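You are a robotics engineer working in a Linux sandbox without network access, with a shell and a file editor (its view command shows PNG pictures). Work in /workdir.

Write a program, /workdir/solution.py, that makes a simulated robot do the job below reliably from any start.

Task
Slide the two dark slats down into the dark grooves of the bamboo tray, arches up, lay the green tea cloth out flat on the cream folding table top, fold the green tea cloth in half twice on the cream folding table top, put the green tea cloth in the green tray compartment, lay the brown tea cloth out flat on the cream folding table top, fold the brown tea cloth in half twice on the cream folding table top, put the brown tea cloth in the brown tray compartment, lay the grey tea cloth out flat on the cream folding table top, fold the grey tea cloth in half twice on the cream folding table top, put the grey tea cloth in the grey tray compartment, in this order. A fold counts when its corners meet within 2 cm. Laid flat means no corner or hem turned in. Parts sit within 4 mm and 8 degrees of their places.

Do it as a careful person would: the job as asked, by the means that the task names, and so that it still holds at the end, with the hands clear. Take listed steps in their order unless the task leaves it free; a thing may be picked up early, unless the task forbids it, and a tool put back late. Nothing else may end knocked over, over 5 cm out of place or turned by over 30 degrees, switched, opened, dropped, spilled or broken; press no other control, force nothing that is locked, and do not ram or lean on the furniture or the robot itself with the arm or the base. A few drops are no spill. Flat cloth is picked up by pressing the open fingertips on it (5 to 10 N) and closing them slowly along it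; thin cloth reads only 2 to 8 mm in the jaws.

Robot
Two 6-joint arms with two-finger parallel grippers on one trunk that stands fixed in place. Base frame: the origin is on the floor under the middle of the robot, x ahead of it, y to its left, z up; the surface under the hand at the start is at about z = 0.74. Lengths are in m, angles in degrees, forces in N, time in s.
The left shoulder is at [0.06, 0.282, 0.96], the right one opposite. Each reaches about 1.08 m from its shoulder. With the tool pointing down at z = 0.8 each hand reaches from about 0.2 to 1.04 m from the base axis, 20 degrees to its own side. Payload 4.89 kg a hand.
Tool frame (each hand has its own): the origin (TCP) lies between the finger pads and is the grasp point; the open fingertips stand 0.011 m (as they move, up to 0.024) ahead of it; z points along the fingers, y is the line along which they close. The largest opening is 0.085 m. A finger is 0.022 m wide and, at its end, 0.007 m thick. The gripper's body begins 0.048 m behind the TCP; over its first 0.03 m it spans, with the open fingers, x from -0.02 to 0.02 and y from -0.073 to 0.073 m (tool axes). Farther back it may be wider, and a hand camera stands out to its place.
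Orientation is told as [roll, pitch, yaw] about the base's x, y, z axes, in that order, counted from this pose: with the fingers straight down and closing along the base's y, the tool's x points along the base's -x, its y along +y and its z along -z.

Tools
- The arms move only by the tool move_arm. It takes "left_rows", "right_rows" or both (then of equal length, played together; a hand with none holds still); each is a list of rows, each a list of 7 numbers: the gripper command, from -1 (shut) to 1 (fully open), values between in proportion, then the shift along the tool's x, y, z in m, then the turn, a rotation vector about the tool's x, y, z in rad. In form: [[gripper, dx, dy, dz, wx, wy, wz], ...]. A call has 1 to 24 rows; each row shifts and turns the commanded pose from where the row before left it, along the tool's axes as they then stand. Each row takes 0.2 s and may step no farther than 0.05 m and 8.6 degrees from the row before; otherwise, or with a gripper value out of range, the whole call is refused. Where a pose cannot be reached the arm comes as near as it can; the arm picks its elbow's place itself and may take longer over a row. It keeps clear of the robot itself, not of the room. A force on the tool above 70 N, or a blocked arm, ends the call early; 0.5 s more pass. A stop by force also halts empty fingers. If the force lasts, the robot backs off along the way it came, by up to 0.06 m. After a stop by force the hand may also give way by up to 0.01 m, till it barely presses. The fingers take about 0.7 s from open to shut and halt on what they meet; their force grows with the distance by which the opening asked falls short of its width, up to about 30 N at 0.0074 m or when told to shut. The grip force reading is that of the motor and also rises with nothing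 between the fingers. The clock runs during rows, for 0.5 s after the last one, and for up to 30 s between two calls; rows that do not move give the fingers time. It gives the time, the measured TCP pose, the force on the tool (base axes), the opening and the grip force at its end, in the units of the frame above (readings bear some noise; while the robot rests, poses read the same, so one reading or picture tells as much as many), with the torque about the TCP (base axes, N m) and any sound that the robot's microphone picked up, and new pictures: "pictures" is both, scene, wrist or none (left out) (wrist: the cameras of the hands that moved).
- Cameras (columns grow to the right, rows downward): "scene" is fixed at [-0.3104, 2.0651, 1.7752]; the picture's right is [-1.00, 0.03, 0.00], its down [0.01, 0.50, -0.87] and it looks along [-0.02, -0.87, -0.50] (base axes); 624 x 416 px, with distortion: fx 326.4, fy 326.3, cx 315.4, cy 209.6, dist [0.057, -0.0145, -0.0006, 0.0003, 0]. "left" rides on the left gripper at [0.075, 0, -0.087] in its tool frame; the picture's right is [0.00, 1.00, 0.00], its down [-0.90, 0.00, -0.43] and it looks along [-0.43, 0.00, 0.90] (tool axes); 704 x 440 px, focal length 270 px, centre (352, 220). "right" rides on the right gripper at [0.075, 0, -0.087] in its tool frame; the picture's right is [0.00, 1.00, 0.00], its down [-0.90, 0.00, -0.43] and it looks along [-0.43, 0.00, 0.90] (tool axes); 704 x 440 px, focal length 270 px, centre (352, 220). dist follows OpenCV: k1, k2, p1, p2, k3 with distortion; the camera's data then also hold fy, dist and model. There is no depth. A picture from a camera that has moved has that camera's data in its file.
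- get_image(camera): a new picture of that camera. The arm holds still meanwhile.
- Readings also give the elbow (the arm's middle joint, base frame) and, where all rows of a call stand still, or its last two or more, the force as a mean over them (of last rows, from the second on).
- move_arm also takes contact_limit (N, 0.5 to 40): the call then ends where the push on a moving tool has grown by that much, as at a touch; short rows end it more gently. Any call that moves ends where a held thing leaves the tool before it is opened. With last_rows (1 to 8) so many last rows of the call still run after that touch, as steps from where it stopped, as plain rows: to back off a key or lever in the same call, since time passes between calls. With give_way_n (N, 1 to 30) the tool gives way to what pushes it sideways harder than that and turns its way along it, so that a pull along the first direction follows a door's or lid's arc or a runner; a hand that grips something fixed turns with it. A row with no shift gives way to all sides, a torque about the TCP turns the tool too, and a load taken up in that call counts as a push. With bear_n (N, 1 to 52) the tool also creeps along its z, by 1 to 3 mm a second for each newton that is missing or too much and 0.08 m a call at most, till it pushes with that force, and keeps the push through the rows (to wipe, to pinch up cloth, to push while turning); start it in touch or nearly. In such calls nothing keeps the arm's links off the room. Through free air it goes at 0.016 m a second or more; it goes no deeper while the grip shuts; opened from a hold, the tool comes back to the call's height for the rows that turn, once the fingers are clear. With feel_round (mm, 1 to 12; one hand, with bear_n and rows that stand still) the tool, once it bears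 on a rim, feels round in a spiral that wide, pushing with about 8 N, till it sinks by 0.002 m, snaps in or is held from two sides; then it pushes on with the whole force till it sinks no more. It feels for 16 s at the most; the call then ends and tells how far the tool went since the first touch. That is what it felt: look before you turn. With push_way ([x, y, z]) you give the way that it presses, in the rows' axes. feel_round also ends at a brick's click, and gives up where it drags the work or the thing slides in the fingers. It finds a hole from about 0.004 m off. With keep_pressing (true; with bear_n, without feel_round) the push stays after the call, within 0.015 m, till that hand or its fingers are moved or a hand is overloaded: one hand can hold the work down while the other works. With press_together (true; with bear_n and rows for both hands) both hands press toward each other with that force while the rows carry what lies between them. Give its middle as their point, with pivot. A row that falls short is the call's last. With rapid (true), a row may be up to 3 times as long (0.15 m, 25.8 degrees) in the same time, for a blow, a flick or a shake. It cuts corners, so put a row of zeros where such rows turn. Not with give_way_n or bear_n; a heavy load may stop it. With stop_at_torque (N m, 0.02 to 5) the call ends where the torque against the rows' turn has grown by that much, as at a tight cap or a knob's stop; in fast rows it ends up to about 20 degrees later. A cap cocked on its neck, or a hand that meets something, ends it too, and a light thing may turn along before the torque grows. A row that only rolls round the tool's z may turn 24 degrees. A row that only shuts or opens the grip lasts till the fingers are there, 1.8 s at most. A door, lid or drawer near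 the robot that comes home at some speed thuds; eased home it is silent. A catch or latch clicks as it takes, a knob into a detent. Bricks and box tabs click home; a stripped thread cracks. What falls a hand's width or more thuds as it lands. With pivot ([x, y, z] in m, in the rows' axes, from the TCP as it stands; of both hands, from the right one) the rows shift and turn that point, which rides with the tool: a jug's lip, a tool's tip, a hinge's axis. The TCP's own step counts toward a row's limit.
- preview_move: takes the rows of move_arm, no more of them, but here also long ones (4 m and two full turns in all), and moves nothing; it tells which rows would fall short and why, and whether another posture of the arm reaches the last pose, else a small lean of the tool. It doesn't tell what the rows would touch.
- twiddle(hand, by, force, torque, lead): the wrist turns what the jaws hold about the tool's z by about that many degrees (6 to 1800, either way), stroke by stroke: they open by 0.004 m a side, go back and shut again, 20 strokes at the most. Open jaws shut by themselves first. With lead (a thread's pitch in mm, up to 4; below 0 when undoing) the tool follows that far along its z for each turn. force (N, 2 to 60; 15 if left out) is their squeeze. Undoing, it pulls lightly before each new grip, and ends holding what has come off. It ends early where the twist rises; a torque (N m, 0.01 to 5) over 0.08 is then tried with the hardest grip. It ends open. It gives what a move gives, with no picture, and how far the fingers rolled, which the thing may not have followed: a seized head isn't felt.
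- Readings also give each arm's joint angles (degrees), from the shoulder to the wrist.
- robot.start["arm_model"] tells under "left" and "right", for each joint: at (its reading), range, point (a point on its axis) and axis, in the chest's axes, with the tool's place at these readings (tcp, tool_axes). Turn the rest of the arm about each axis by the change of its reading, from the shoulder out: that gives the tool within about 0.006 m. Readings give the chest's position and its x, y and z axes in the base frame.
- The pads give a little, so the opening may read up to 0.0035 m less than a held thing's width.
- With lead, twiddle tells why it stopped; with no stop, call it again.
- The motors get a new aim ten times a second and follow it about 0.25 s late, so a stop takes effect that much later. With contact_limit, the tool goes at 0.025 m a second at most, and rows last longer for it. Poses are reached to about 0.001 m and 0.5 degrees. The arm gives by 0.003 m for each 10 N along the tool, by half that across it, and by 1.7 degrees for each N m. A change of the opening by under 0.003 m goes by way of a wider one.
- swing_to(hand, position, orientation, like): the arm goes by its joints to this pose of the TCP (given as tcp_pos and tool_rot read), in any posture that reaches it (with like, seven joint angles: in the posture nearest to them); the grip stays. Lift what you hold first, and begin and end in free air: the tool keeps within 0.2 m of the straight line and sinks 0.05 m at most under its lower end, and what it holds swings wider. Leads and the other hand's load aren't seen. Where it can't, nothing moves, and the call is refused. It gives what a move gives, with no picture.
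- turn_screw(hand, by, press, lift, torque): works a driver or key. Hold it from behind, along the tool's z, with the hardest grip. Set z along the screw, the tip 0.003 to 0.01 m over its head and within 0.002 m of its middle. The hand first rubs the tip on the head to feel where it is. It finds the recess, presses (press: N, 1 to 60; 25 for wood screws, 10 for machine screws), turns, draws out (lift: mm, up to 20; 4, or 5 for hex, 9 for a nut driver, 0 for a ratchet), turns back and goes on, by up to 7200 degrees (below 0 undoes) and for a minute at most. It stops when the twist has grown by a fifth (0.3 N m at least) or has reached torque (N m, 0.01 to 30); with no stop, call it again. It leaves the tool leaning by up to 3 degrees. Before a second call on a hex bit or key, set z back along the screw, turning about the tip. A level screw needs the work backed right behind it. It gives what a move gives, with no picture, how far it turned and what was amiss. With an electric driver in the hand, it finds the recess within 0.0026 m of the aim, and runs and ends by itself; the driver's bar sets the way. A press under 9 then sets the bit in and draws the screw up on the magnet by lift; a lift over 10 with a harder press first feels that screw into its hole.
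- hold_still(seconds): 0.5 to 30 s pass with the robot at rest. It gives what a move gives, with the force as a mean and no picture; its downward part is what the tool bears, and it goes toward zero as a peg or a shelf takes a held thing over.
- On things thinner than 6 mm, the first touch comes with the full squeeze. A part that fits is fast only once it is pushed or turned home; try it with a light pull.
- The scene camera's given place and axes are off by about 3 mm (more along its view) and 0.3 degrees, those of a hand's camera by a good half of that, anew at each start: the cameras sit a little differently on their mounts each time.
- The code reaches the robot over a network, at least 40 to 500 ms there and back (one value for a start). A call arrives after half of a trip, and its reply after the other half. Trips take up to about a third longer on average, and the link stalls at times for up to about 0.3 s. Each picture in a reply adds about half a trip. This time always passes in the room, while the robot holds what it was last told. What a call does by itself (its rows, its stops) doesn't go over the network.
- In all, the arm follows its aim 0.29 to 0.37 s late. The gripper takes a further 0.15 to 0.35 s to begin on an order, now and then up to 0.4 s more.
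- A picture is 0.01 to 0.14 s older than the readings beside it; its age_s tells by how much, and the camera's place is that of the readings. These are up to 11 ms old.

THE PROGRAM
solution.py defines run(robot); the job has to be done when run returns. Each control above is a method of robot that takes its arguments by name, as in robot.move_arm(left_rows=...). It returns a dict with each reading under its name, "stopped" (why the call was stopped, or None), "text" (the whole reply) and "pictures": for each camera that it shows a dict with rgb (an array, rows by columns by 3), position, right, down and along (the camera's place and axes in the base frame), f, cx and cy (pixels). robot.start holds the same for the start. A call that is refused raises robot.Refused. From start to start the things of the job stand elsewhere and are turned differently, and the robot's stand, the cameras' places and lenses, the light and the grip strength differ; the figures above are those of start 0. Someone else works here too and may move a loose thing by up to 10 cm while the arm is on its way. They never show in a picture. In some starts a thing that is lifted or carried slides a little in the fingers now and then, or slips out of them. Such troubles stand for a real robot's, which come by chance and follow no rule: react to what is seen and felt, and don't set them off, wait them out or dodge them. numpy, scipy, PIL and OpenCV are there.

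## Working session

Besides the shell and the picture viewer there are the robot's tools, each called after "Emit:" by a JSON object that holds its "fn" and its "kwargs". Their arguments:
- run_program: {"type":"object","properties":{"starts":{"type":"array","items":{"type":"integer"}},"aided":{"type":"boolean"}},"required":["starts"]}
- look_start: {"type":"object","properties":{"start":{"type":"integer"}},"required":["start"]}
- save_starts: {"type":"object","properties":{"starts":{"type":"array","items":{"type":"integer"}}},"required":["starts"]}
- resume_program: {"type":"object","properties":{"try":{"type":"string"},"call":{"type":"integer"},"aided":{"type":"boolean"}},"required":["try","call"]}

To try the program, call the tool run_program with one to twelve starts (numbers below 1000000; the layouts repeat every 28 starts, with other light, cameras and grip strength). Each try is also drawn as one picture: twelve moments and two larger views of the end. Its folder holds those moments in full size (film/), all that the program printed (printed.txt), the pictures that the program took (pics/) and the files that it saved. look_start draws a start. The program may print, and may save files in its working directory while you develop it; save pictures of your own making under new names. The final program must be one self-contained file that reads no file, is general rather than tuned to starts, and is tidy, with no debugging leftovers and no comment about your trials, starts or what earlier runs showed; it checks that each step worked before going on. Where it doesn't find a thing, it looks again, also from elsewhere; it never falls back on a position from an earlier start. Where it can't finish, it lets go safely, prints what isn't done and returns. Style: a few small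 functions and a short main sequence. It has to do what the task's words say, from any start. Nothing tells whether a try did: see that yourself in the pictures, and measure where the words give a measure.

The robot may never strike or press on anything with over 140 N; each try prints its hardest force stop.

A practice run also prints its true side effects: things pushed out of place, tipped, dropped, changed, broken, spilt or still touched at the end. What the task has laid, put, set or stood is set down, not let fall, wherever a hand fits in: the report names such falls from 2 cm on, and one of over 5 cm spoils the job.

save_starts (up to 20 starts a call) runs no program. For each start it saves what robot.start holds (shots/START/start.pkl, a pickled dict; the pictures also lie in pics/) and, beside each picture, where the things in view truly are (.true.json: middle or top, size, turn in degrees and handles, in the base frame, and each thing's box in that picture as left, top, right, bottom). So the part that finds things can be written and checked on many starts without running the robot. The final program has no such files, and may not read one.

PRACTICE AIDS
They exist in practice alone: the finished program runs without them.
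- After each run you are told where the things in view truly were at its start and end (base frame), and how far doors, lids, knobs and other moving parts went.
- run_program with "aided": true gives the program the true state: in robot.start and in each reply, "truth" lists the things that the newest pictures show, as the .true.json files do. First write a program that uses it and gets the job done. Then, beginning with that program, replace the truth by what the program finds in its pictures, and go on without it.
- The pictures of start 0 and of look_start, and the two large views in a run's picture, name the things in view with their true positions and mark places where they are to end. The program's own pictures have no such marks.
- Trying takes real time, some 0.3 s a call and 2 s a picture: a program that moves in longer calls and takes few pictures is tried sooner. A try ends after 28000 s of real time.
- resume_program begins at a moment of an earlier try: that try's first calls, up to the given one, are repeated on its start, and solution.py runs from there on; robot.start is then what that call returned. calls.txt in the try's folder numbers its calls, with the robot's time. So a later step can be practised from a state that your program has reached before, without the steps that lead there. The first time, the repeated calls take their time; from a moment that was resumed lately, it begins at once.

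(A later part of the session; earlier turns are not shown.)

```bash
cd /workdir; cat dev/p0_motion.py dev/p1_view.py
```

```text
from itertools import combinations, product, takewhile

import cv2
import numpy as np
from scipy import ndimage, optimize
from scipy.spatial.transform import Rotation

TABLE_Z = 0.74
UP = np.array([0., 0., 1.])
SHOULDER = {'left': np.array([0.06, 0.42, 0.96]), 'right': np.array([0.06, -0.42, 0.96])}
HAND_DOWN = np.diag([-1., 1., -1.])
TIP = 0.024                         # shut fingertips ahead of the TCP
OPEN = 0.085
ARM_SPAN = 0.805                    # shoulder to wrist, short of a straight elbow


class Trouble(Exception):
    """A step cannot be finished."""


# ---------------------------------------------------------------- geometry
# A pose is [x, y, z, yaw, lean x, lean y]: the place of the shut fingertips, the turn
# of the hand about the vertical and the lean of the fingers from it, in degrees.

def heading(degrees):
    return np.array([np.cos(np.radians(degrees)), np.sin(np.radians(degrees))])


def bearing(v):
    return np.degrees(np.arctan2(v[1], v[0]))


def wrap(degrees, period=360):
    return (degrees + period / 2) % period - period / 2


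def unit(v):
    return v / max(np.linalg.norm(v), 1e-9)


def dist(a, b):
    return np.linalg.norm(np.asarray(a)[:2] - np.asarray(b)[:2])


def pose(xy, height, yaw, lean=(0, 0)):
    return np.array([xy[0], xy[1], TABLE_Z + height, yaw, lean[0], lean[1]], float)


def raised(p, by):
    return p + [0, 0, by, 0, 0, 0]


def shifted(p, by, height=0.):
    return p + np.r_[by, height, 0, 0, 0]


def leaning(p, by):
    return p + np.r_[0, 0, 0, 0, by]


def axes(p):
    lean, turn = (cv2.Rodrigues(np.radians(v))[0] for v in ([p[5], -p[4], 0.], [0., 0., p[3]]))
    return lean @ turn @ HAND_DOWN


def tcp(p):
    return p[:3] - TIP * axes(p)[:, 2]


def wrist(hand, p):
    """The direction of the arm's plane, and the place of the wrist's first joint."""
    z = axes(p)[:, 2]
    middle = p[:3] - (0.242 + TIP) * z
    way = middle - SHOULDER[hand]
    offset = np.degrees(np.arcsin(min(1, 0.134 / np.hypot(*way[:2]))))
    azimuth = bearing(way) + (offset if hand == 'left' else -offset)
    out = np.append(heading(azimuth), 0)
    return azimuth, middle - 0.1 * unit(out * -z[2] + UP * (z @ out))


def arm_plane(hand, p):
    """The direction of the arm's plane, and the wrist's distance from the shoulder in it."""
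    azimuth, joint = wrist(hand, p)
    joint = joint - SHOULDER[hand]
    return azimuth, np.hypot(joint[:2] @ heading(azimuth), joint[2])


def balls(hand, p, gap):
    """Middles and radii of balls that cover the hand, its camera and its wrist."""
    finger = [(gap / 2 + 0.003, -0.012, 0.012), (gap / 2 + 0.005, -0.032, 0.014), (gap / 2 + 0.012, -0.055, 0.02),
              (0.04, -0.09, 0.03)]
    local = np.array([(0, side * y, z, radius) for side in (1, -1) for y, z, radius in finger]
                     + [(0.075, 0, -0.115, 0.038), (0, 0, -0.13, 0.05), (0, 0, -0.19, 0.05), (0, 0, -0.26, 0.055)])
    return np.vstack([p[:3] + local[:, :3] @ axes(p).T, wrist(hand, p)[1]]), np.append(local[:, 3], 0.055)


def room_between(poses, gap):
    (a, ra), (b, rb) = (balls(hand, poses[hand], gap) for hand in SHOULDER)
    return (np.linalg.norm(a[:, None] - b, axis=2) - ra[:, None] - rb).min()


def reaches(hand, p):
    azimuth, span = arm_plane(hand, p)
    return span <= ARM_SPAN + 1e-3 and abs(p[3] - azimuth) < 172


def in_reach(hand, p):
    """The pose with the fingers leaning outward as far as the arm needs to get there."""
    p = np.array(p, float)
    out = unit(p[:2] - SHOULDER[hand][:2])
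    while arm_plane(hand, p)[1] > ARM_SPAN:
        if p[4:] @ out < (45 if p[2] < TABLE_Z + 0.05 else 55):
            p[4:] += out
        else:
            p[:2] -= 0.002 * out
    azimuth = arm_plane(hand, p)[0]
    p[3] = np.clip(p[3], azimuth - 171, azimuth + 171)
    return p


# ---------------------------------------------------------------- arms

class Arms:
    """Turns poses into rows of move_arm and keeps the newest readings."""

    def __init__(self, robot):
        self.robot, self.reply = robot, robot.start
        self.aim = {hand: np.zeros(6) for hand in SHOULDER}
        self.aim = {hand: self.where(hand) for hand in SHOULDER}
        self.gap = {hand: self.width(hand) if self.width(hand) > 0.012 else 0. for hand in SHOULDER}
        self.calls = 0  #dbg

    def where(self, hand):
        turn = Rotation.from_euler('xyz', self.reply[hand + '_tool_rot'], degrees=True)
        z = -turn.apply(UP)
        lean = unit(z[:2]) * np.degrees(np.arccos(np.clip(-z[2], -1, 1)))
        yaw = (Rotation.from_rotvec([-lean[1], lean[0], 0], degrees=True) * turn).as_rotvec(degrees=True)[2]
        yaw = self.aim[hand][3] + wrap(yaw - self.aim[hand][3])
        return np.r_[self.reply[hand + '_tcp_pos'] + TIP * z, yaw, lean]

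    def force(self, hand):
        return np.array(self.reply[hand + '_ft_force'])

    def width(self, hand):
        return self.reply[hand + '_width']

    def picture(self, hand):
        self.calls += 1  #dbg
        reply = self.robot.get_image(camera=hand); self.truth = reply.get('truth'); return reply['pictures'][hand]  #dbg
        return self.robot.get_image(camera=hand)['pictures'][hand]

    def play(self, paths, gaps=None, rest=0, **options):
        """Runs one pose a row for each hand; gaps are the openings, one or one a row. False if stopped."""
        paths = {hand: list(path) + [path[-1]] * rest for hand, path in paths.items()}
        count = len(next(iter(paths.values())))
        gaps = {hand: np.broadcast_to((gaps or {}).get(hand, self.gap[hand]), count) for hand in paths}
        for first in range(0, count, 24):
            rows = {}
            for hand, path in paths.items():
                rows[hand + '_rows'] = []
                for p, gap in zip(path[first:first + 24], gaps[hand][first:]):
                    was = axes(self.aim[hand]).T
                    row = np.r_[np.clip(2 * gap / OPEN - 1, -1, 1), was @ (tcp(p) - tcp(self.aim[hand])),
                                Rotation.from_matrix(was @ axes(p)).as_rotvec()]
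                    rows[hand + '_rows'].append(row.tolist())
                    self.aim[hand], self.gap[hand] = np.array(p), gap
            t0, s0 = time.time(), self.reply['time_s']  #dbg
            self.reply = self.robot.move_arm(**rows, **options)
            log_call(self, paths, rows, t0, s0)  #dbg
            off = {hand: np.linalg.norm(self.where(hand)[:3] - self.aim[hand][:3]) for hand in paths}
            failed = self.reply['stopped'] or (max(off.values()) > 0.02 and 'bear_n' not in options)
            for hand in paths:
                settled = rest and first + 24 >= count and np.linalg.norm(self.force(hand)) < 2.5
                if failed or 'bear_n' in options or (settled and off[hand] > 0.002):
                    self.aim[hand] = self.where(hand)
            if failed:
                return False
        return True

    def move(self, ways, gaps=None, step=0.045, turn=8., **options):
        """Takes each hand through its list of poses, both in step."""
        paths = {hand: [self.aim[hand]] for hand in ways}
        for goals in zip(*ways.values()):
            ends = {hand: (paths[hand][-1], in_reach(hand, goal)) for hand, goal in zip(ways, goals)}
            count = max(int(max(np.linalg.norm(tcp(b) - tcp(a)) / step, np.linalg.norm(b[3:] - a[3:]) / turn)) + 1
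                        for a, b in ends.values())
            for hand, (a, b) in ends.items():
                paths[hand] += [in_reach(hand, a + (b - a) * k / count) for k in range(1, count + 1)]
        limit = (0.14, 24) if options.get('rapid') else (0.048, 8.3)
        rows = {hand: [] for hand in ways}
        for k in range(1, len(next(iter(paths.values())))):
            parts = max(int(max(np.linalg.norm(tcp(p[k]) - tcp(p[k - 1])) / limit[0],
                                np.linalg.norm(p[k][3:] - p[k - 1][3:]) / limit[1])) + 1 for p in paths.values())
            for hand, p in paths.items():
                rows[hand] += list(np.linspace(p[k - 1], p[k], parts + 1)[1:])
        return self.play(rows, gaps, **options)

    def travel(self, goals, gaps=None, clear=0.11):
        """Brings empty hands to their poses, over everything that stands on the table."""
        ways = {}
        for hand, goal in goals.items():
            here = self.aim[hand]
            ways[hand] = [raised(p, max(0, TABLE_Z + clear - p[2])) for p in (here, goal)]
        for _ in range(2):
            if any(self.aim[hand][2] < TABLE_Z + clear - 0.005 for hand in goals):
                self.move({hand: way[:1] for hand, way in ways.items()})
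            if self.move({hand: way[1:] for hand, way in ways.items()}, gaps, step=0.07, turn=17, rapid=True, rest=2):
                return True
        return False

    def settle(self, hand, goal):
        """Goes to the pose and trims away the error that long moves gather."""
        for _ in range(4):
            if not self.move({hand: [goal]}, step=0.03, rest=1):
                return False
            self.aim[hand] = self.where(hand)
            if dist(self.aim[hand], goal) < 0.0005:
                break
        return True

    def grip(self, hands, gap):
        self.play({hand: [self.aim[hand]] for hand in hands}, {hand: gap for hand in hands})


# ---------------------------------------------------------------- pictures

CAMERA_PLACE = np.array([0.075, 0, -0.087])
OWN_FINGERS = np.array([[0, 440], [0, 385], [70, 335], [165, 322], [190, 305], [226, 248], [266, 248], [266, 300],
                        [240, 365], [250, 400], [280, 372], [424, 372], [454, 400], [464, 365], [438, 300],
                        [438, 248], [478, 248], [514, 305], [539, 322], [634, 335], [704, 385], [704, 440]])

# Red and blue against green, as logarithms, with the table top as white.
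TINTS = {'cream': (0, 0), 'green': (-0.36, -0.25), 'brown': (0.37, -0.17), 'grey': (-0.05, 0.105), 'blue': (-0.27, 0.25),
         'bamboo': (0.2, -0.47)}


def project(pic, points):
    rel = points - pic['position']
    depth = np.maximum(rel @ pic['along'], 1e-3)
    return np.stack([pic['cx'] + pic['f'] * (rel @ pic['right']) / depth,
                     pic['cy'] + pic['f'] * (rel @ pic['down']) / depth], -1) - 0.5


def viewpoint(hand, xy, height, yaw, tilt=-10):
    """The pose from which the camera, that high, has xy in the middle of the picture's free part."""
    p = pose((0, 0), 0, yaw, tilt * heading(yaw))
    camera = np.append(xy - height * np.tan(np.radians(tilt + 10)) * heading(yaw), TABLE_Z + height)
    p[:3] = camera - axes(p) @ (CAMERA_PLACE - TIP * UP)
    while arm_plane(hand, p)[1] > ARM_SPAN:
        p[:2] -= 0.005 * unit(p[:2] - SHOULDER[hand][:2])
    return p


def hidden(pic, arms, hand):
    """The pixels that the hand's own open fingers and the other hand cover."""
    mask = cv2.fillPoly(np.zeros(pic['rgb'].shape[:2], np.uint8), [OWN_FINGERS], 1)
    other = 'left' if hand == 'right' else 'right'
    p, half = arms.where(other), arms.width(other) / 2
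    blocks = [((-0.014, 0.014), (-half - 0.012, half + 0.012), (-0.04, 0.002)),
              ((-0.022, 0.022), (-0.075, 0.075), (-0.11, -0.045)),
              ((-0.06, 0.06), (-0.07, 0.07), (-0.34, -0.11)),
              ((0.03, 0.105), (-0.03, 0.03), (-0.16, -0.095))]
    for block in blocks:
        corners = p[:3] + np.stack(np.meshgrid(*block), -1).reshape(-1, 3) @ axes(p).T
        corners = corners[(corners - pic['position']) @ pic['along'] > 0.02]
        if len(corners) > 2:
            cv2.fillConvexPoly(mask, cv2.convexHull(project(pic, corners).astype(np.int32)), 1)
    return mask


class Plan:
    """A picture redrawn as a map of a level plane, with the base's x to the right and y downward."""

    def __init__(self, pic, covered, centre, half, height=0.002, cell=0.001):
        self.pic, self.covered = pic, covered
        self.origin, self.cell, self.height = np.asarray(centre)[:2] - half, cell, height
        steps = np.arange(int(2 * half / cell)) * cell
        self.xy = self.origin + np.stack(np.meshgrid(steps, steps), -1)
        pixels = project(pic, np.dstack([self.xy, np.full(self.xy.shape[:2], TABLE_Z + height)])).astype(np.float32)
        self.rgb = cv2.remap(np.asarray(pic['rgb'], np.float32), pixels, None, cv2.INTER_LINEAR)
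        self.seen = cv2.remap(1 - covered, pixels, None, cv2.INTER_NEAREST) > 0
        free = np.asarray(pic['rgb'])[covered == 0][::7]
        white = np.median(free[free.min(1) >= np.percentile(free.min(1), 90)], 0)
        shade = np.log((cv2.GaussianBlur(self.rgb, (0, 0), 0.7) + 3) / np.float32(white + 3))
        self.dark, self.hue = -shade.mean(2), shade[..., ::2] - shade[..., 1:2]

    def tint(self, name):
        """The cells whose colour is nearer to that one than to the others."""
        nearest = np.argmin([np.linalg.norm(self.hue - np.float32(tint), axis=2) for tint in TINTS.values()], 0)
        return self.seen & (nearest == list(TINTS).index(name))

    def dyed(self, name):
        """The cells that have more of that colour than of the table's."""
        tint = np.float32(TINTS[name])
        return self.seen & (cv2.GaussianBlur(self.hue @ tint / (tint @ tint), (0, 0), 1) > 0.45)

    def lowered(self, height):
        """Where the camera's rays through the cells meet the level plane at that height."""
        eye = self.pic['position'] - TABLE_Z * UP
        return eye[:2] + (self.xy - eye[:2]) * (eye[2] - height) / (eye[2] - self.height)

    def at(self, layer, xy):
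        cells = (np.asarray(xy) - self.origin) / self.cell
        return ndimage.map_coordinates(layer, [cells[..., 1].ravel(), cells[..., 0].ravel()],
                                       order=1).reshape(cells.shape[:-1])

    def outline(self, mask):
        contours = cv2.findContours(mask.astype(np.uint8), cv2.RETR_EXTERNAL, cv2.CHAIN_APPROX_NONE)[0]
        return self.origin + max(contours, key=cv2.contourArea)[:, 0] * self.cell


class Box:
    """A level rectangle: its middle, the bearing of its first side and its two sizes."""

    def __init__(self, centre, angle, size):
        self.centre, self.angle, self.size = np.array(centre[:2], float), angle, np.array(size, float)
        self.axes = np.array([heading(angle), heading(angle + 90)])

    def place(self, first, second):
        return self.centre + np.multiply.outer(first, self.axes[0]) + np.multiply.outer(second, self.axes[1])

    def local(self, xy):
        return (xy - self.centre) @ self.axes.T

    def holds(self, xy, margin=0.):
        return np.all(np.abs(self.local(xy)) < self.size / 2 + margin, -1)


def box_round(points, angle):
    """The smallest box round the points, with its first side within 45 degrees of the angle."""
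    angle += wrap(cv2.minAreaRect((points * 1000).astype(np.float32))[2] - angle, 90)
    frame = Box((0, 0), angle, (0, 0))
    low, high = frame.local(points).min(0), frame.local(points).max(0)
    return Box(frame.place(*(low + high) / 2), angle, high - low)


def disc(radius):
    return cv2.getStructuringElement(cv2.MORPH_ELLIPSE, (2 * radius + 1, 2 * radius + 1))


def grown(mask, radius):
    return cv2.dilate(mask.astype(np.uint8), disc(radius)) > 0


def opened(mask, radius):
    return cv2.morphologyEx(mask.astype(np.uint8), cv2.MORPH_OPEN, disc(radius)) > 0


def hull(mask):
    filled = mask.astype(np.uint8)
    return cv2.fillConvexPoly(filled, cv2.convexHull(cv2.findNonZero(filled)), 1) > 0 if mask.any() else mask


def largest(mask):
    labels, count = ndimage.label(mask)
    return labels == 1 + np.argmax(np.bincount(labels.ravel())[1:]) if count else mask > 0


def blob(mask, bridge, speck=1):
    """The largest patch of the mask, with specks left out and gaps bridged, by radii in cells."""
    return largest(~opened(~opened(mask, speck), bridge))


def cluster(mask, reach, speck=1):
    """The largest group of patches that lie within twice that many cells of each other."""
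    mask = opened(mask, speck)
    return largest(ndimage.distance_transform_edt(~mask) < reach) & mask


def look(arms, hand, xy, height, yaw, half, level=0.002, cell=0.001, others=None):
    """The plan round xy, at that level over the table, from a camera that high."""
    arms.travel({hand: viewpoint(hand, xy, height, yaw), **(others or {})}, {hand: OPEN})
    pic = arms.picture(hand)
    plan = Plan(pic, hidden(pic, arms, hand), xy, half, level, cell)
    plan.name = keep(hand, pic=pic, cov=np.packbits(hidden(pic, arms, hand)), args=(xy, half, level, cell), truth=arms.truth)  #dbg
    return plan
```

```bash
cd /workdir; cat dev/p3_clothsee.py dev/p4_cloth.py
```

```text
# ---------------------------------------------------------------- seeing cloth

SIDE = 0.245                        # of a tea cloth
STRIPE = 0.0175                     # from a hem to the stripe along it


class Tip:
    """A point of a cloth's outline; score tells how much it looks like a corner of the cloth itself."""

    def __init__(self, index, xy, inward, angle):
        self.index, self.xy, self.inward, self.angle = index, xy, inward, angle
        self.score, self.held = 0., False


class Cloth:
    """What one picture shows of a cloth, given the cells that have its colour."""

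    def __init__(self, plan, cells):
        self.plan, self.mask = plan, ndimage.binary_fill_holes(blob(cells, 7, 2))
        self.area = self.mask.sum() * plan.cell ** 2
        self.outline = plan.outline(self.mask) if self.area > 0.002 else None
        self.depth = cv2.distanceTransform(self.mask.astype(np.uint8), cv2.DIST_L2, 5) * plan.cell
        if self.outline is not None:
            ridges = cv2.morphologyEx(-plan.dark, cv2.MORPH_TOPHAT, disc(7))
            self.stripes = np.clip(ridges / max(0.1, np.percentile(ridges[self.mask], 95)) * 2 - 0.4, 0, 1)

    def corner_fit(self, xy, inward):
        """How well the picture of a corner, with its stripe, fits near that place and bearing."""
        run = np.arange(0.006, 0.043, 0.004)
        beside = lambda *offsets: np.array([[(a, b) for a in run] for b in offsets])
        edges = [np.concatenate([beside(b), beside(b)[..., ::-1]]) for b in (0.004, -0.004)]
        shifts = np.stack(np.meshgrid(*[np.arange(-0.004, 0.0041, 0.002)] * 2), -1).reshape(-1, 1, 1, 2)
        best = (0, inward)
        for handed, turn, spread in product((1, -1), range(-15, 16, 5), (39, 45, 51)):
            frame = np.array([heading(inward + turn - spread * handed), heading(inward + turn + spread * handed)])
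            read = lambda layer, lines: self.plan.at(layer, xy + shifts + lines @ frame)
            inside, outside = (read(self.depth, lines).clip(0, 0.001).mean((1, 2)) * 1000 for lines in edges)
            stripe = read(self.stripes, beside(STRIPE - 0.002, STRIPE + 0.002)).max(1).mean(1)
            plain = 1 - read(self.stripes, beside(0.006, STRIPE + 0.011, STRIPE + 0.02)).mean((1, 2))
            best = max(best, ((inside ** 3 * (1 - outside) ** 2 * stripe ** 2 * plain ** 3).max(), inward + turn))
        return best

    def point(self, index):
        back, ahead = (self.outline[(index + k) % len(self.outline)] - self.outline[index] for k in (-18, 18))
        angle = (bearing(ahead) - bearing(back)) % 360
        return Tip(index, self.outline[index], bearing(back) + angle / 2, angle)

    def sharp_points(self):
        points = [self.point(k) for k in range(len(self.outline))]
        angles = np.array([point.angle + 1e-6 * point.index for point in points])
        tips = [points[k] for k in np.flatnonzero(angles == ndimage.minimum_filter1d(angles, 31, mode='wrap'))
                if angles[k] < 135]
        for tip in tips:
            tip.score, tip.inward = self.corner_fit(tip.xy, tip.inward)
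        return tips

    def corners(self, angle):
        """The box round the cloth, and the points of the outline that lie farthest into its corners, in turn."""
        box = box_round(self.outline, angle)
        return box, [self.point(np.argmax(self.outline @ heading(box.angle + turn))) for turn in (135, 45, -45, -135)]

    def arc(self, a, b):
        """The shorter stretch of the outline between two of its points."""
        low, high = sorted((a.index, b.index))
        return min(self.outline[low:high + 1], np.vstack([self.outline[high:], self.outline[:low + 1]]), key=len)

    def bow(self, a, b):
        """How far the outline strays from the straight line between two of its points."""
        return np.abs((self.arc(a, b) - a.xy) @ heading(bearing(b.xy - a.xy) + 90)).max()

    def pinch_place(self, xy, across, gap, inset):
        """The place nearest to xy at which both open fingertips, closing along across, stand on cloth."""
        places = xy + np.stack(np.meshgrid(*[np.arange(-0.05, 0.051, 0.0015)] * 2), -1).reshape(-1, 2)
        reach = (gap / 2 + 0.0035) * heading(across)
        depth = np.minimum(*(self.plan.at(self.depth, places + side * reach) for side in (1, -1)))
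        return places[np.argmin(np.linalg.norm(places - xy, axis=1) + 20 * np.maximum(0, inset - depth))]


# ---------------------------------------------------------------- handling cloth

PINCH = 0.035                       # the opening with which cloth is pinched up
INSET = 0.007                       # of the fingertips from its edge
HOLDING = 0.0012                    # the least opening with cloth in the jaws
HANG = 0.36                         # the height at which a cloth held by a corner is off the table
RANDOM = np.random.default_rng(0)


def clear_of(box, height, hand, p, gap):
    middles, radii = balls(hand, p, gap)
    aside = np.linalg.norm(np.maximum(0, np.abs(box.local(middles[:, :2])) - box.size / 2), axis=1)
    above = middles[:, 2] - TABLE_Z
    return np.all((np.hypot(aside, np.maximum(0, above - height)) > radii + 0.002) & (above > radii - 0.004))


def tilted(xy, yaw, tilt):
    """The pose in which both fingertips touch the table at xy, leaning that far along their width."""
    edge = 0.011 * np.sign(tilt) * min(1, abs(tilt) / 10)
    return pose(xy + edge * np.cos(np.radians(tilt)) * heading(yaw), edge * np.sin(np.radians(tilt)), yaw,
                tilt * heading(yaw))


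def table_pose(scene, hand, xy, yaw):
    """The most upright pose with that yaw whose two fingertips touch the table at xy, or None."""
    outward = np.sign(heading(yaw) @ (xy - SHOULDER[hand][:2]))
    for tilt in outward * np.arange(0, 40, 3):
        p = tilted(xy, yaw, tilt)
        if reaches(hand, raised(p, 0.01)):
            return p if all(clear_of(box, 0.04, hand, p, PINCH + 0.006) for box in (scene.basket, scene.shelf)) else None


def table_poses(scene, hand, place, ridge):
    """(cost, pose) for each way round in which the hand can pinch up a ridge of nearly that bearing."""
    found = []
    for yaw in wrap(ridge, 180) + np.array([-180, 0, 180]):
        options = [(np.inf, None)]
        for turn in sorted(range(-60, 61, 10), key=abs):
            p = table_pose(scene, hand, place(yaw + turn), yaw + turn) if abs(turn) / 2 < options[-1][0] else None
            if p is not None and abs(turn) / 2 + np.hypot(*p[4:]) < options[-1][0]:
                options.append((abs(turn) / 2 + np.hypot(*p[4:]), p))
        found += options[1:][-1:]
    return found


def tip_poses(scene, hand, cloth, tip, ridge):
    return table_poses(scene, hand, lambda yaw: cloth.pinch_place(tip.xy, yaw + 90, PINCH, INSET), ridge)


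def holding(arms, hands):
    return [hand for hand in hands if arms.width(hand) > HOLDING]


def press(arms, gaps, slides, force):
    """Keeps the fingertips pressed on the table while they open or shut and slide by these steps."""
    paths = {hand: [arms.aim[hand] + np.r_[step, 0, 0.1 * (k % 2), 0, 0] for k, step in enumerate(steps)]
             for hand, steps in slides.items()}
    arms.play(paths, dict.fromkeys(paths, gaps), bear_n=force)


def approach(arms, goals, gap):
    arms.travel(goals, dict.fromkeys(goals, gap), clear=0.07)
    arms.move({hand: [raised(p, 0.025), raised(p, 0.004)] for hand, p in goals.items()}, step=0.03)


def give(goals, hand):
    """The way in which a closing hand yields towards the other one, so that the cloth between them isn't stretched."""
    line = unit(np.mean([p[:2] for p in goals.values()], 0) - goals[hand][:2])
    return line * abs(line @ heading(goals[hand][3] + 90))


def nip(arms, yields, gap, force):
    """Presses the open fingertips down, closes them slowly and lifts a little; each hand yields by a share of its stroke."""
    gaps = np.r_[[gap] * 4, np.linspace(gap, 0, int(gap / 0.004)), 0, 0]
    press(arms, gaps, {hand: np.outer(gap - np.r_[gap, gap, gaps[:-2]], way) for hand, way in yields.items()}, force)
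    arms.move({hand: [raised(arms.aim[hand], 0.025)] for hand in yields}, rest=1)
    log('pinch', {h: round(arms.width(h) * 1000, 1) for h in yields})  #dbg


def pinch(arms, goals, inward=None, gap=PINCH, force=7):
    """Pinches the cloth up at these poses, if need be again and farther inward; gives the hands that then hold it."""
    approach(arms, goals, gap)
    empty = list(goals)
    for retry in range(3):
        if retry:
            arms.play({hand: [arms.aim[hand]] * 3 for hand in empty}, dict.fromkeys(empty, gap))
            deeper = {hand: 0.004 * retry * heading(inward[hand]) if inward else (0, 0) for hand in empty}
            arms.move({hand: [shifted(goals[hand], deeper[hand], height) for height in (0.02, 0.004)] for hand in empty})
        nip(arms, {hand: 0.3 * give(goals, hand) for hand in empty}, gap, min(10, force + 1.5 * retry))
        empty = [hand for hand in goals if arms.width(hand) <= HOLDING]
        if not empty:
            break
    return holding(arms, goals)


def lay_path(end, way, length, run=0.):
    """The slope along which hanging cloth is lowered, so that it trails behind the hand and is dragged by run."""
    slope = [(length + 0.025 + run, length + 0.02), (length - 0.01 + 0.3 * run, length - 0.02),
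             (0.48 * length, 0.52 * length), (0.025, 0.04), (-0.004, 0.018), (0, 0.004)]
    return [shifted(end, -back * way, height) for back, height in slope]


def lay(arms, paths):
    if any(np.linalg.norm(in_reach(hand, path[0])[:3] - arms.aim[hand][:3]) > 0.03 for hand, path in paths.items()):
        if not arms.move({hand: path[:1] for hand, path in paths.items()}):
            return False
    return arms.move(paths, step=0.03)


def let_go(arms, hands, gap=0.035):
    arms.play({hand: [raised(arms.aim[hand], 0.002)] * 4 for hand in hands}, dict.fromkeys(hands, gap))


def smooth_out(arms, hands):
    """Opens the fingers along the cloth, which spreads what they had pinched up."""
    gaps = np.r_[0, 0, 0, np.linspace(0, PINCH + 0.008, 7)[1:], [PINCH + 0.008] * 2]
    held = {hand: arms.aim[hand] for hand in hands}
    press(arms, gaps, {hand: np.outer(np.r_[0, 0, gaps[:-2]] / -2, give(held, hand)) for hand in hands}, 2.5)


def hang(arms, scene, hand, inward=None):
    """Lifts the cloth till it hangs free from that hand; gives the path for laying it out towards the front."""
    here, way = arms.aim[hand], scene.spot.angle + 75
    end = pose(scene.spot.place(0.04, 0.1), 0.002, here[3] if inward is None else here[3] + way + 180 - inward)
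    azimuth = arm_plane(hand, end)[0]
    end[3] = azimuth + wrap(end[3] - azimuth)
    path = lay_path(end, heading(way), HANG - 0.04)
    path[0] = raised(path[0], 0.04)
    arms.move({hand: [pose(here, HANG, here[3], here[4:]), path[0]]})
    return path


def drag(arms, hand, path):
    """Lays the hanging cloth out along the path; gives a list with the held corner's place and score."""
    laid = lay(arms, {hand: path})
    let_go(arms, [hand])
    return [(path[-1], 1.)] if laid else []


def put_down(arms, scene):
    """Lowers whatever the hands still hold on to the free part of the table."""
    hands = [hand for hand in holding(arms, SHOULDER) if arms.gap[hand] == 0]
    if len(hands) == 1:
        arms.travel({hand: scene.park[hand] for hand in SHOULDER if hand not in hands})
        return drag(arms, hands[0], hang(arms, scene, hands[0]))
    if hands:
        ends = laid_poses(scene, arms.aim, 0)
        swing(arms, {hand: raised(p, 0.15) for hand, p in ends.items()}, 0.02)
        arms.move({hand: [raised(p, 0.012)] for hand, p in ends.items()})
        let_go(arms, hands)
    return []


def laid_poses(scene, held, sense):
    """Where the two hands end if they lay the cloth down towards the table's front (1) or its back (-1)."""
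    span, turn = dist(*held.values()), scene.spot.angle - wrap(bearing(held['left'] - held['right']) - 90) - 90
    return {hand: pose(scene.spot.place(along - 0.085, sense * (SIDE / 2 - 0.02)), 0.001, held[hand][3] + turn)
            for hand, along in (('right', 0), ('left', span))}


def swing(arms, ends, height):
    """Takes the two hands up and over to their poses, keeping the distance between them."""
    held = dict(arms.aim)
    span, angle = dist(*held.values()), bearing(held['left'] - held['right'])
    turn = wrap(bearing(ends['left'] - ends['right']) - angle)
    ways = {hand: [raised(p, height)] for hand, p in held.items()}
    for share in np.linspace(0.25, 1, 4):
        right, left = (ways[hand][0] + share * (ends[hand] - ways[hand][0]) for hand in ('right', 'left'))
        left[:2] = right[:2] + span * heading(angle + share * turn)
        ways['right'].append(right)
        ways['left'].append(left)
    return arms.move(ways)


def over_edge(scene, path):
    """The path with a start from which the cloth's lower hem is drawn over the table's front edge."""
    out = scene.table.size[1] / 2 + 0.035 - scene.table.local(path[-1][:2])[1]
    way = scene.table.axes[1]
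    return [shifted(path[-1], back * way, height) for back, height in
            ((out, SIDE), (out, SIDE - 0.11), (0.13, 0.11))] + path[-3:]


def spread(arms, scene, sense):
    """With the cloth in both hands: lifts it, pulls its upper edge taut and lays it down."""
    way, along = sense * scene.spot.axes[1], scene.spot.axes[0]
    ends = laid_poses(scene, arms.aim, sense)
    log('sense', sense, [round(wrap(p[3] - scene.spot.angle, 180)) for p in ends.values()])  #dbg
    if not swing(arms, {hand: shifted(end, -0.24 * way, SIDE + 0.01) for hand, end in ends.items()}, 0.16):
        return None
    span = dist(*arms.aim.values())
    if (arms.force('right') - arms.force('left'))[:2] @ along < 4:
        arms.move({'left': [shifted(arms.aim['left'], (0.33 - span) * along)], 'right': [arms.aim['right']]},
                  step=0.005, contact_limit=2.5)
    if len(holding(arms, SHOULDER)) < 2:
        return None
    span = dist(arms.where('left'), arms.where('right')) - 0.008
    log('span', span)  #dbg
    ends['left'][:2] = ends['right'][:2] + span * along
    paths = {hand: lay_path(end, way, SIDE - 0.02, 0.06) for hand, end in ends.items()}
    if sense < 0 and span < SIDE - 0.01:
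        paths = {hand: over_edge(scene, path) for hand, path in paths.items()}
    if not lay(arms, paths):
        return None
    smooth_out(arms, ends)
    return ends


def look_at_cloth(arms, scene, xy=None, height=0.46):
    xy = scene.spot.place(0.025, -0.03) if xy is None else xy
    for _ in range(2):
        plan = look(arms, 'left', xy, height, scene.spot.angle - 180, 0.3, others={'right': scene.park['right']})
        free = (scene.table.holds(plan.xy, -0.004) & (scene.basket.local(plan.xy)[..., 0] < -BASKET[0] / 2 - 0.004)
                & (scene.shelf.local(plan.xy)[..., 0] > scene.shelf.size[0] / 2 + 0.004))
        cloth = Cloth(plan, plan.dyed(scene.colour) & free & ~plan.tint('blue'))
        pickle.dump({k: vars(getattr(scene, k)) for k in ('table', 'basket', 'spot', 'shelf')} | {'colour': scene.colour}, open(plan.name + '.scene', 'wb'))  #dbg
        draw(plan.name, cloth); log(plan.name, 'area', cloth.area / SIDE ** 2)  #dbg
        if cloth.outline is None or plan.seen[grown(cloth.mask, 4)].all():
            break
        xy, height = box_round(cloth.outline, 0).centre + 0.02 * scene.spot.axes[0], 0.52
    return cloth


def pair_worth(cloth, a, b):
    """How sure it is that these two points are neighbouring corners of the cloth."""
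    span, (low, high) = dist(a.xy, b.xy), sorted((a.score, b.score))
    hem = np.clip(2 - cloth.bow(a, b) / 0.012, 0, 1) * np.clip((span - 0.7 * SIDE) / (0.2 * SIDE), 0, 1)
    return (low + (0.5 + hem) * high) * (0.15 < span < SIDE + 0.02)


def hem_points(cloth, corner):
    """Points on the two hems that meet in the tip farthest from that corner, a hand's width from the tip if possible."""
    far = cloth.point(np.argmax(np.linalg.norm(cloth.outline - corner.xy, axis=1)))
    found = [far]
    for way in (1, -1):
        points = [cloth.point((far.index + way * k) % len(cloth.outline)) for k in range(5, 200, 5)]
        straight = list(takewhile(lambda point: cloth.bow(far, point) < 0.008 and dist(point.xy, far.xy) < 0.14, points))
        found += straight[-5:-4]
    return sorted(found, key=lambda point: -dist(point.xy, far.xy))


def pair_poses(scene, cloth, a, b):
    """The two tips by hand, the poses for pinching them up and the sense in which the cloth is then laid; or None."""
    tips = dict(zip(('right', 'left'), (a, b) if (b.xy - a.xy) @ heading(scene.spot.angle + 45) > 0 else (b, a)))
    across = heading(bearing(tips['left'].xy - tips['right'].xy) - 90)
    sense = np.sign((cloth.plan.xy[cloth.mask].mean(0) - tips['right'].xy) @ across)
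    options = []
    for (cost, right), (more, left) in product(*(tip_poses(scene, hand, cloth, tip, bearing(across)) for hand, tip in tips.items())):
        goals = {'right': right, 'left': left}
        ends = laid_poses(scene, goals, sense)
        room = min(room_between(goals, PINCH), room_between(ends, 0.) + 0.01)
        if room > 0.005 and all(abs(p[3] - arm_plane(hand, p)[0]) < 165 for hand, p in ends.items()):
            options.append((cost + more - 200 * min(room, 0.04) + 0.03 * (abs(right[3] - 45) + abs(left[3] + 135)), goals))
    return (tips, min(options, key=lambda option: option[0])[1], sense) if options else None


def choose_pair(scene, cloth, tips, is_cone):
    """pair_poses of the two tips most like neighbouring corners, else of a corner just laid and a hem point."""
    is_open = cloth.area > 0.75 * SIDE ** 2
    options = []
    for a, b in combinations(tips, 2):
        worth = pair_worth(cloth, a, b)
        found = worth > 1 and (is_open or not (a.held and b.held)) and pair_poses(scene, cloth, a, b)
        if found:
            forward, again = found[2] > 0, a.held and b.held
            options.append((worth - 0.4 * forward - (0.5 + forward) * again + 0.1 * RANDOM.normal(), found))
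    best = max(options, key=lambda option: option[0], default=(0, None))
    log('worth', best[0])  #dbg
    held = [tip for tip in tips if tip.held]
    if is_cone and held and not is_open and not (best[1] and min(tip.score for tip in best[1][0].values()) > 0.5):
        log('CONE')  #dbg
        return next(filter(None, (pair_poses(scene, cloth, held[0], point) for point in hem_points(cloth, held[0]))), best[1])
    return best[1]


def lift_by_one(arms, scene, cloth, tips):
    """Hangs the cloth up by its plainest corner and lays it out; gives what drag gives, or None if none is in reach."""
    for tip in sorted(tips, key=lambda tip: 0.1 * RANDOM.normal() - tip.score + 0.5 * tip.held + tip.angle / 500):
        for hand in ('right', 'left'):
            options = [option for turn in ((90,) if tip.angle < 68 else (45, -45))
                       for option in tip_poses(scene, hand, cloth, tip, tip.inward + turn)]
            if options:
                goal = min(options, key=lambda option: option[0] + 0.03 * abs(option[1][3] - arms.aim[hand][3]))[1]
                draw(cloth.plan.name, cloth, [goal], tips); log('single', hand, tip.score)  #dbg
                if hand == 'right':
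                    arms.travel({'left': scene.park['left']})
                if not pinch(arms, {hand: goal}, {hand: tip.inward}):
                    return []
                return [(place, tip.score) for place, _ in drag(arms, hand, hang(arms, scene, hand, tip.inward))]
    return None


def lift_by_two(arms, scene, tips, goals, sense):
    """Lifts the cloth by two tips and lays it down again; gives where they then lie, each with its score."""
    log('pair', [(round(float(t.score), 2), round(t.angle)) for t in tips.values()], sense)  #dbg
    ends = len(pinch(arms, goals, {hand: tip.inward for hand, tip in tips.items()})) == 2 and spread(arms, scene, sense)
    return [(ends[hand], tips[hand].score) for hand in ends] if ends else put_down(arms, scene)


def edge_poses(scene, places):
    """Poses at these two places, with the fingers closing across the line between them and the cameras outward."""
    angle = bearing(places['left'] - places['right'])
    goals = {hand: table_pose(scene, hand, xy, angle - 180 * (hand == 'left')) for hand, xy in places.items()}
    return None if any(p is None for p in goals.values()) else goals


def pull_straight(arms, scene, cloth, sense):
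    """Draws the cloth along by the corners that lie opposite its laid edge, which unrolls what is turned under."""
    box, corners = cloth.corners(scene.spot.angle)
    pair = (corners[3], corners[2]) if sense > 0 else (corners[0], corners[1])
    goals = edge_poses(scene, {hand: tip.xy + 0.022 * heading(tip.inward) for hand, tip in zip(('right', 'left'), pair)})
    if goals:
        draw(cloth.plan.name, cloth, list(goals.values())); log('pull')  #dbg
        approach(arms, goals, 0.)
        steps = np.r_[0, 0, 0, np.linspace(0, 1, 7)]
        press(arms, 0., {hand: np.outer(steps, box.place(side * 0.003, -sense * 0.04) - box.centre)
                         for hand, side in (('right', -1), ('left', 1))}, 3)


def bad_corners(cloth, angle, slack=0.):
    """The numbers of the corners that are turned in or crumpled, the worst first."""
    box, corners = cloth.corners(angle)
    middle = cloth.plan.xy[cloth.mask].mean(0)
    bad = [k for k, tip in enumerate(corners) if dist(tip.xy, middle) < (0.625 if tip.angle < 106 + 6 * slack else 0.665) * SIDE
           or cloth.corner_fit(tip.xy, tip.inward)[0] < 0.85 - 0.2 * slack]
    return sorted(bad, key=lambda k: dist(corners[k].xy, middle))


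def is_flat(cloth, angle, slack):
    box, corners = cloth.corners(angle)
    sides = [dist(corners[k].xy, corners[k - 1].xy) for k in range(4)]
    log('flat?', np.array(sides), np.array([c.angle for c in corners]).round(), box.size, box.angle)  #dbg
    return (cloth.area > (0.945 - 0.015 * slack) * SIDE ** 2 and min(sides) > SIDE - 0.018 - 0.002 * slack
            and not bad_corners(cloth, angle, slack))


def flatten(arms, scene, laid):
    """Lifts and lays the cloth by ever better points till it lies flat; gives what is then seen of it, or None if it is lost."""
    tries, close_calls, sense = 0, 0, 0
    for _ in range(40):
        cloth = look_at_cloth(arms, scene)
        if cloth.outline is None or laid is None:
            return None
        share = cloth.area / SIDE ** 2
        if is_flat(cloth, scene.spot.angle, min(1, close_calls / 6)):
            return cloth
        check_time(arms)  #dbg
        close_calls += share > 0.9
        if sense and share > 0.82:
            pull_straight(arms, scene, cloth, sense)
            laid, sense = [(shifted(place, -sense * 0.03 * scene.spot.axes[1]), score) for place, score in laid], 0
            continue
        tips = cloth.sharp_points()
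        for place, score in laid:
            tip = min(tips, key=lambda tip: dist(tip.xy, place))
            if dist(tip.xy, place) < 0.06:
                tip.held, tip.score = True, max(tip.score, 0.6 * score)
        tries = 0 if share > 0.75 else tries + 1
        choice = tries <= 3 and choose_pair(scene, cloth, tips, len(laid) == 1)
        if choice:
            draw(cloth.plan.name, cloth, list(choice[1].values()), tips)  #dbg
            laid = lift_by_two(arms, scene, *choice)
            sense = choice[2] if len(laid) == 2 else 0
        else:
            laid, tries, sense = lift_by_one(arms, scene, cloth, tips), 0, 0
    raise Trouble(f'the {scene.colour} cloth does not come to lie flat')
```

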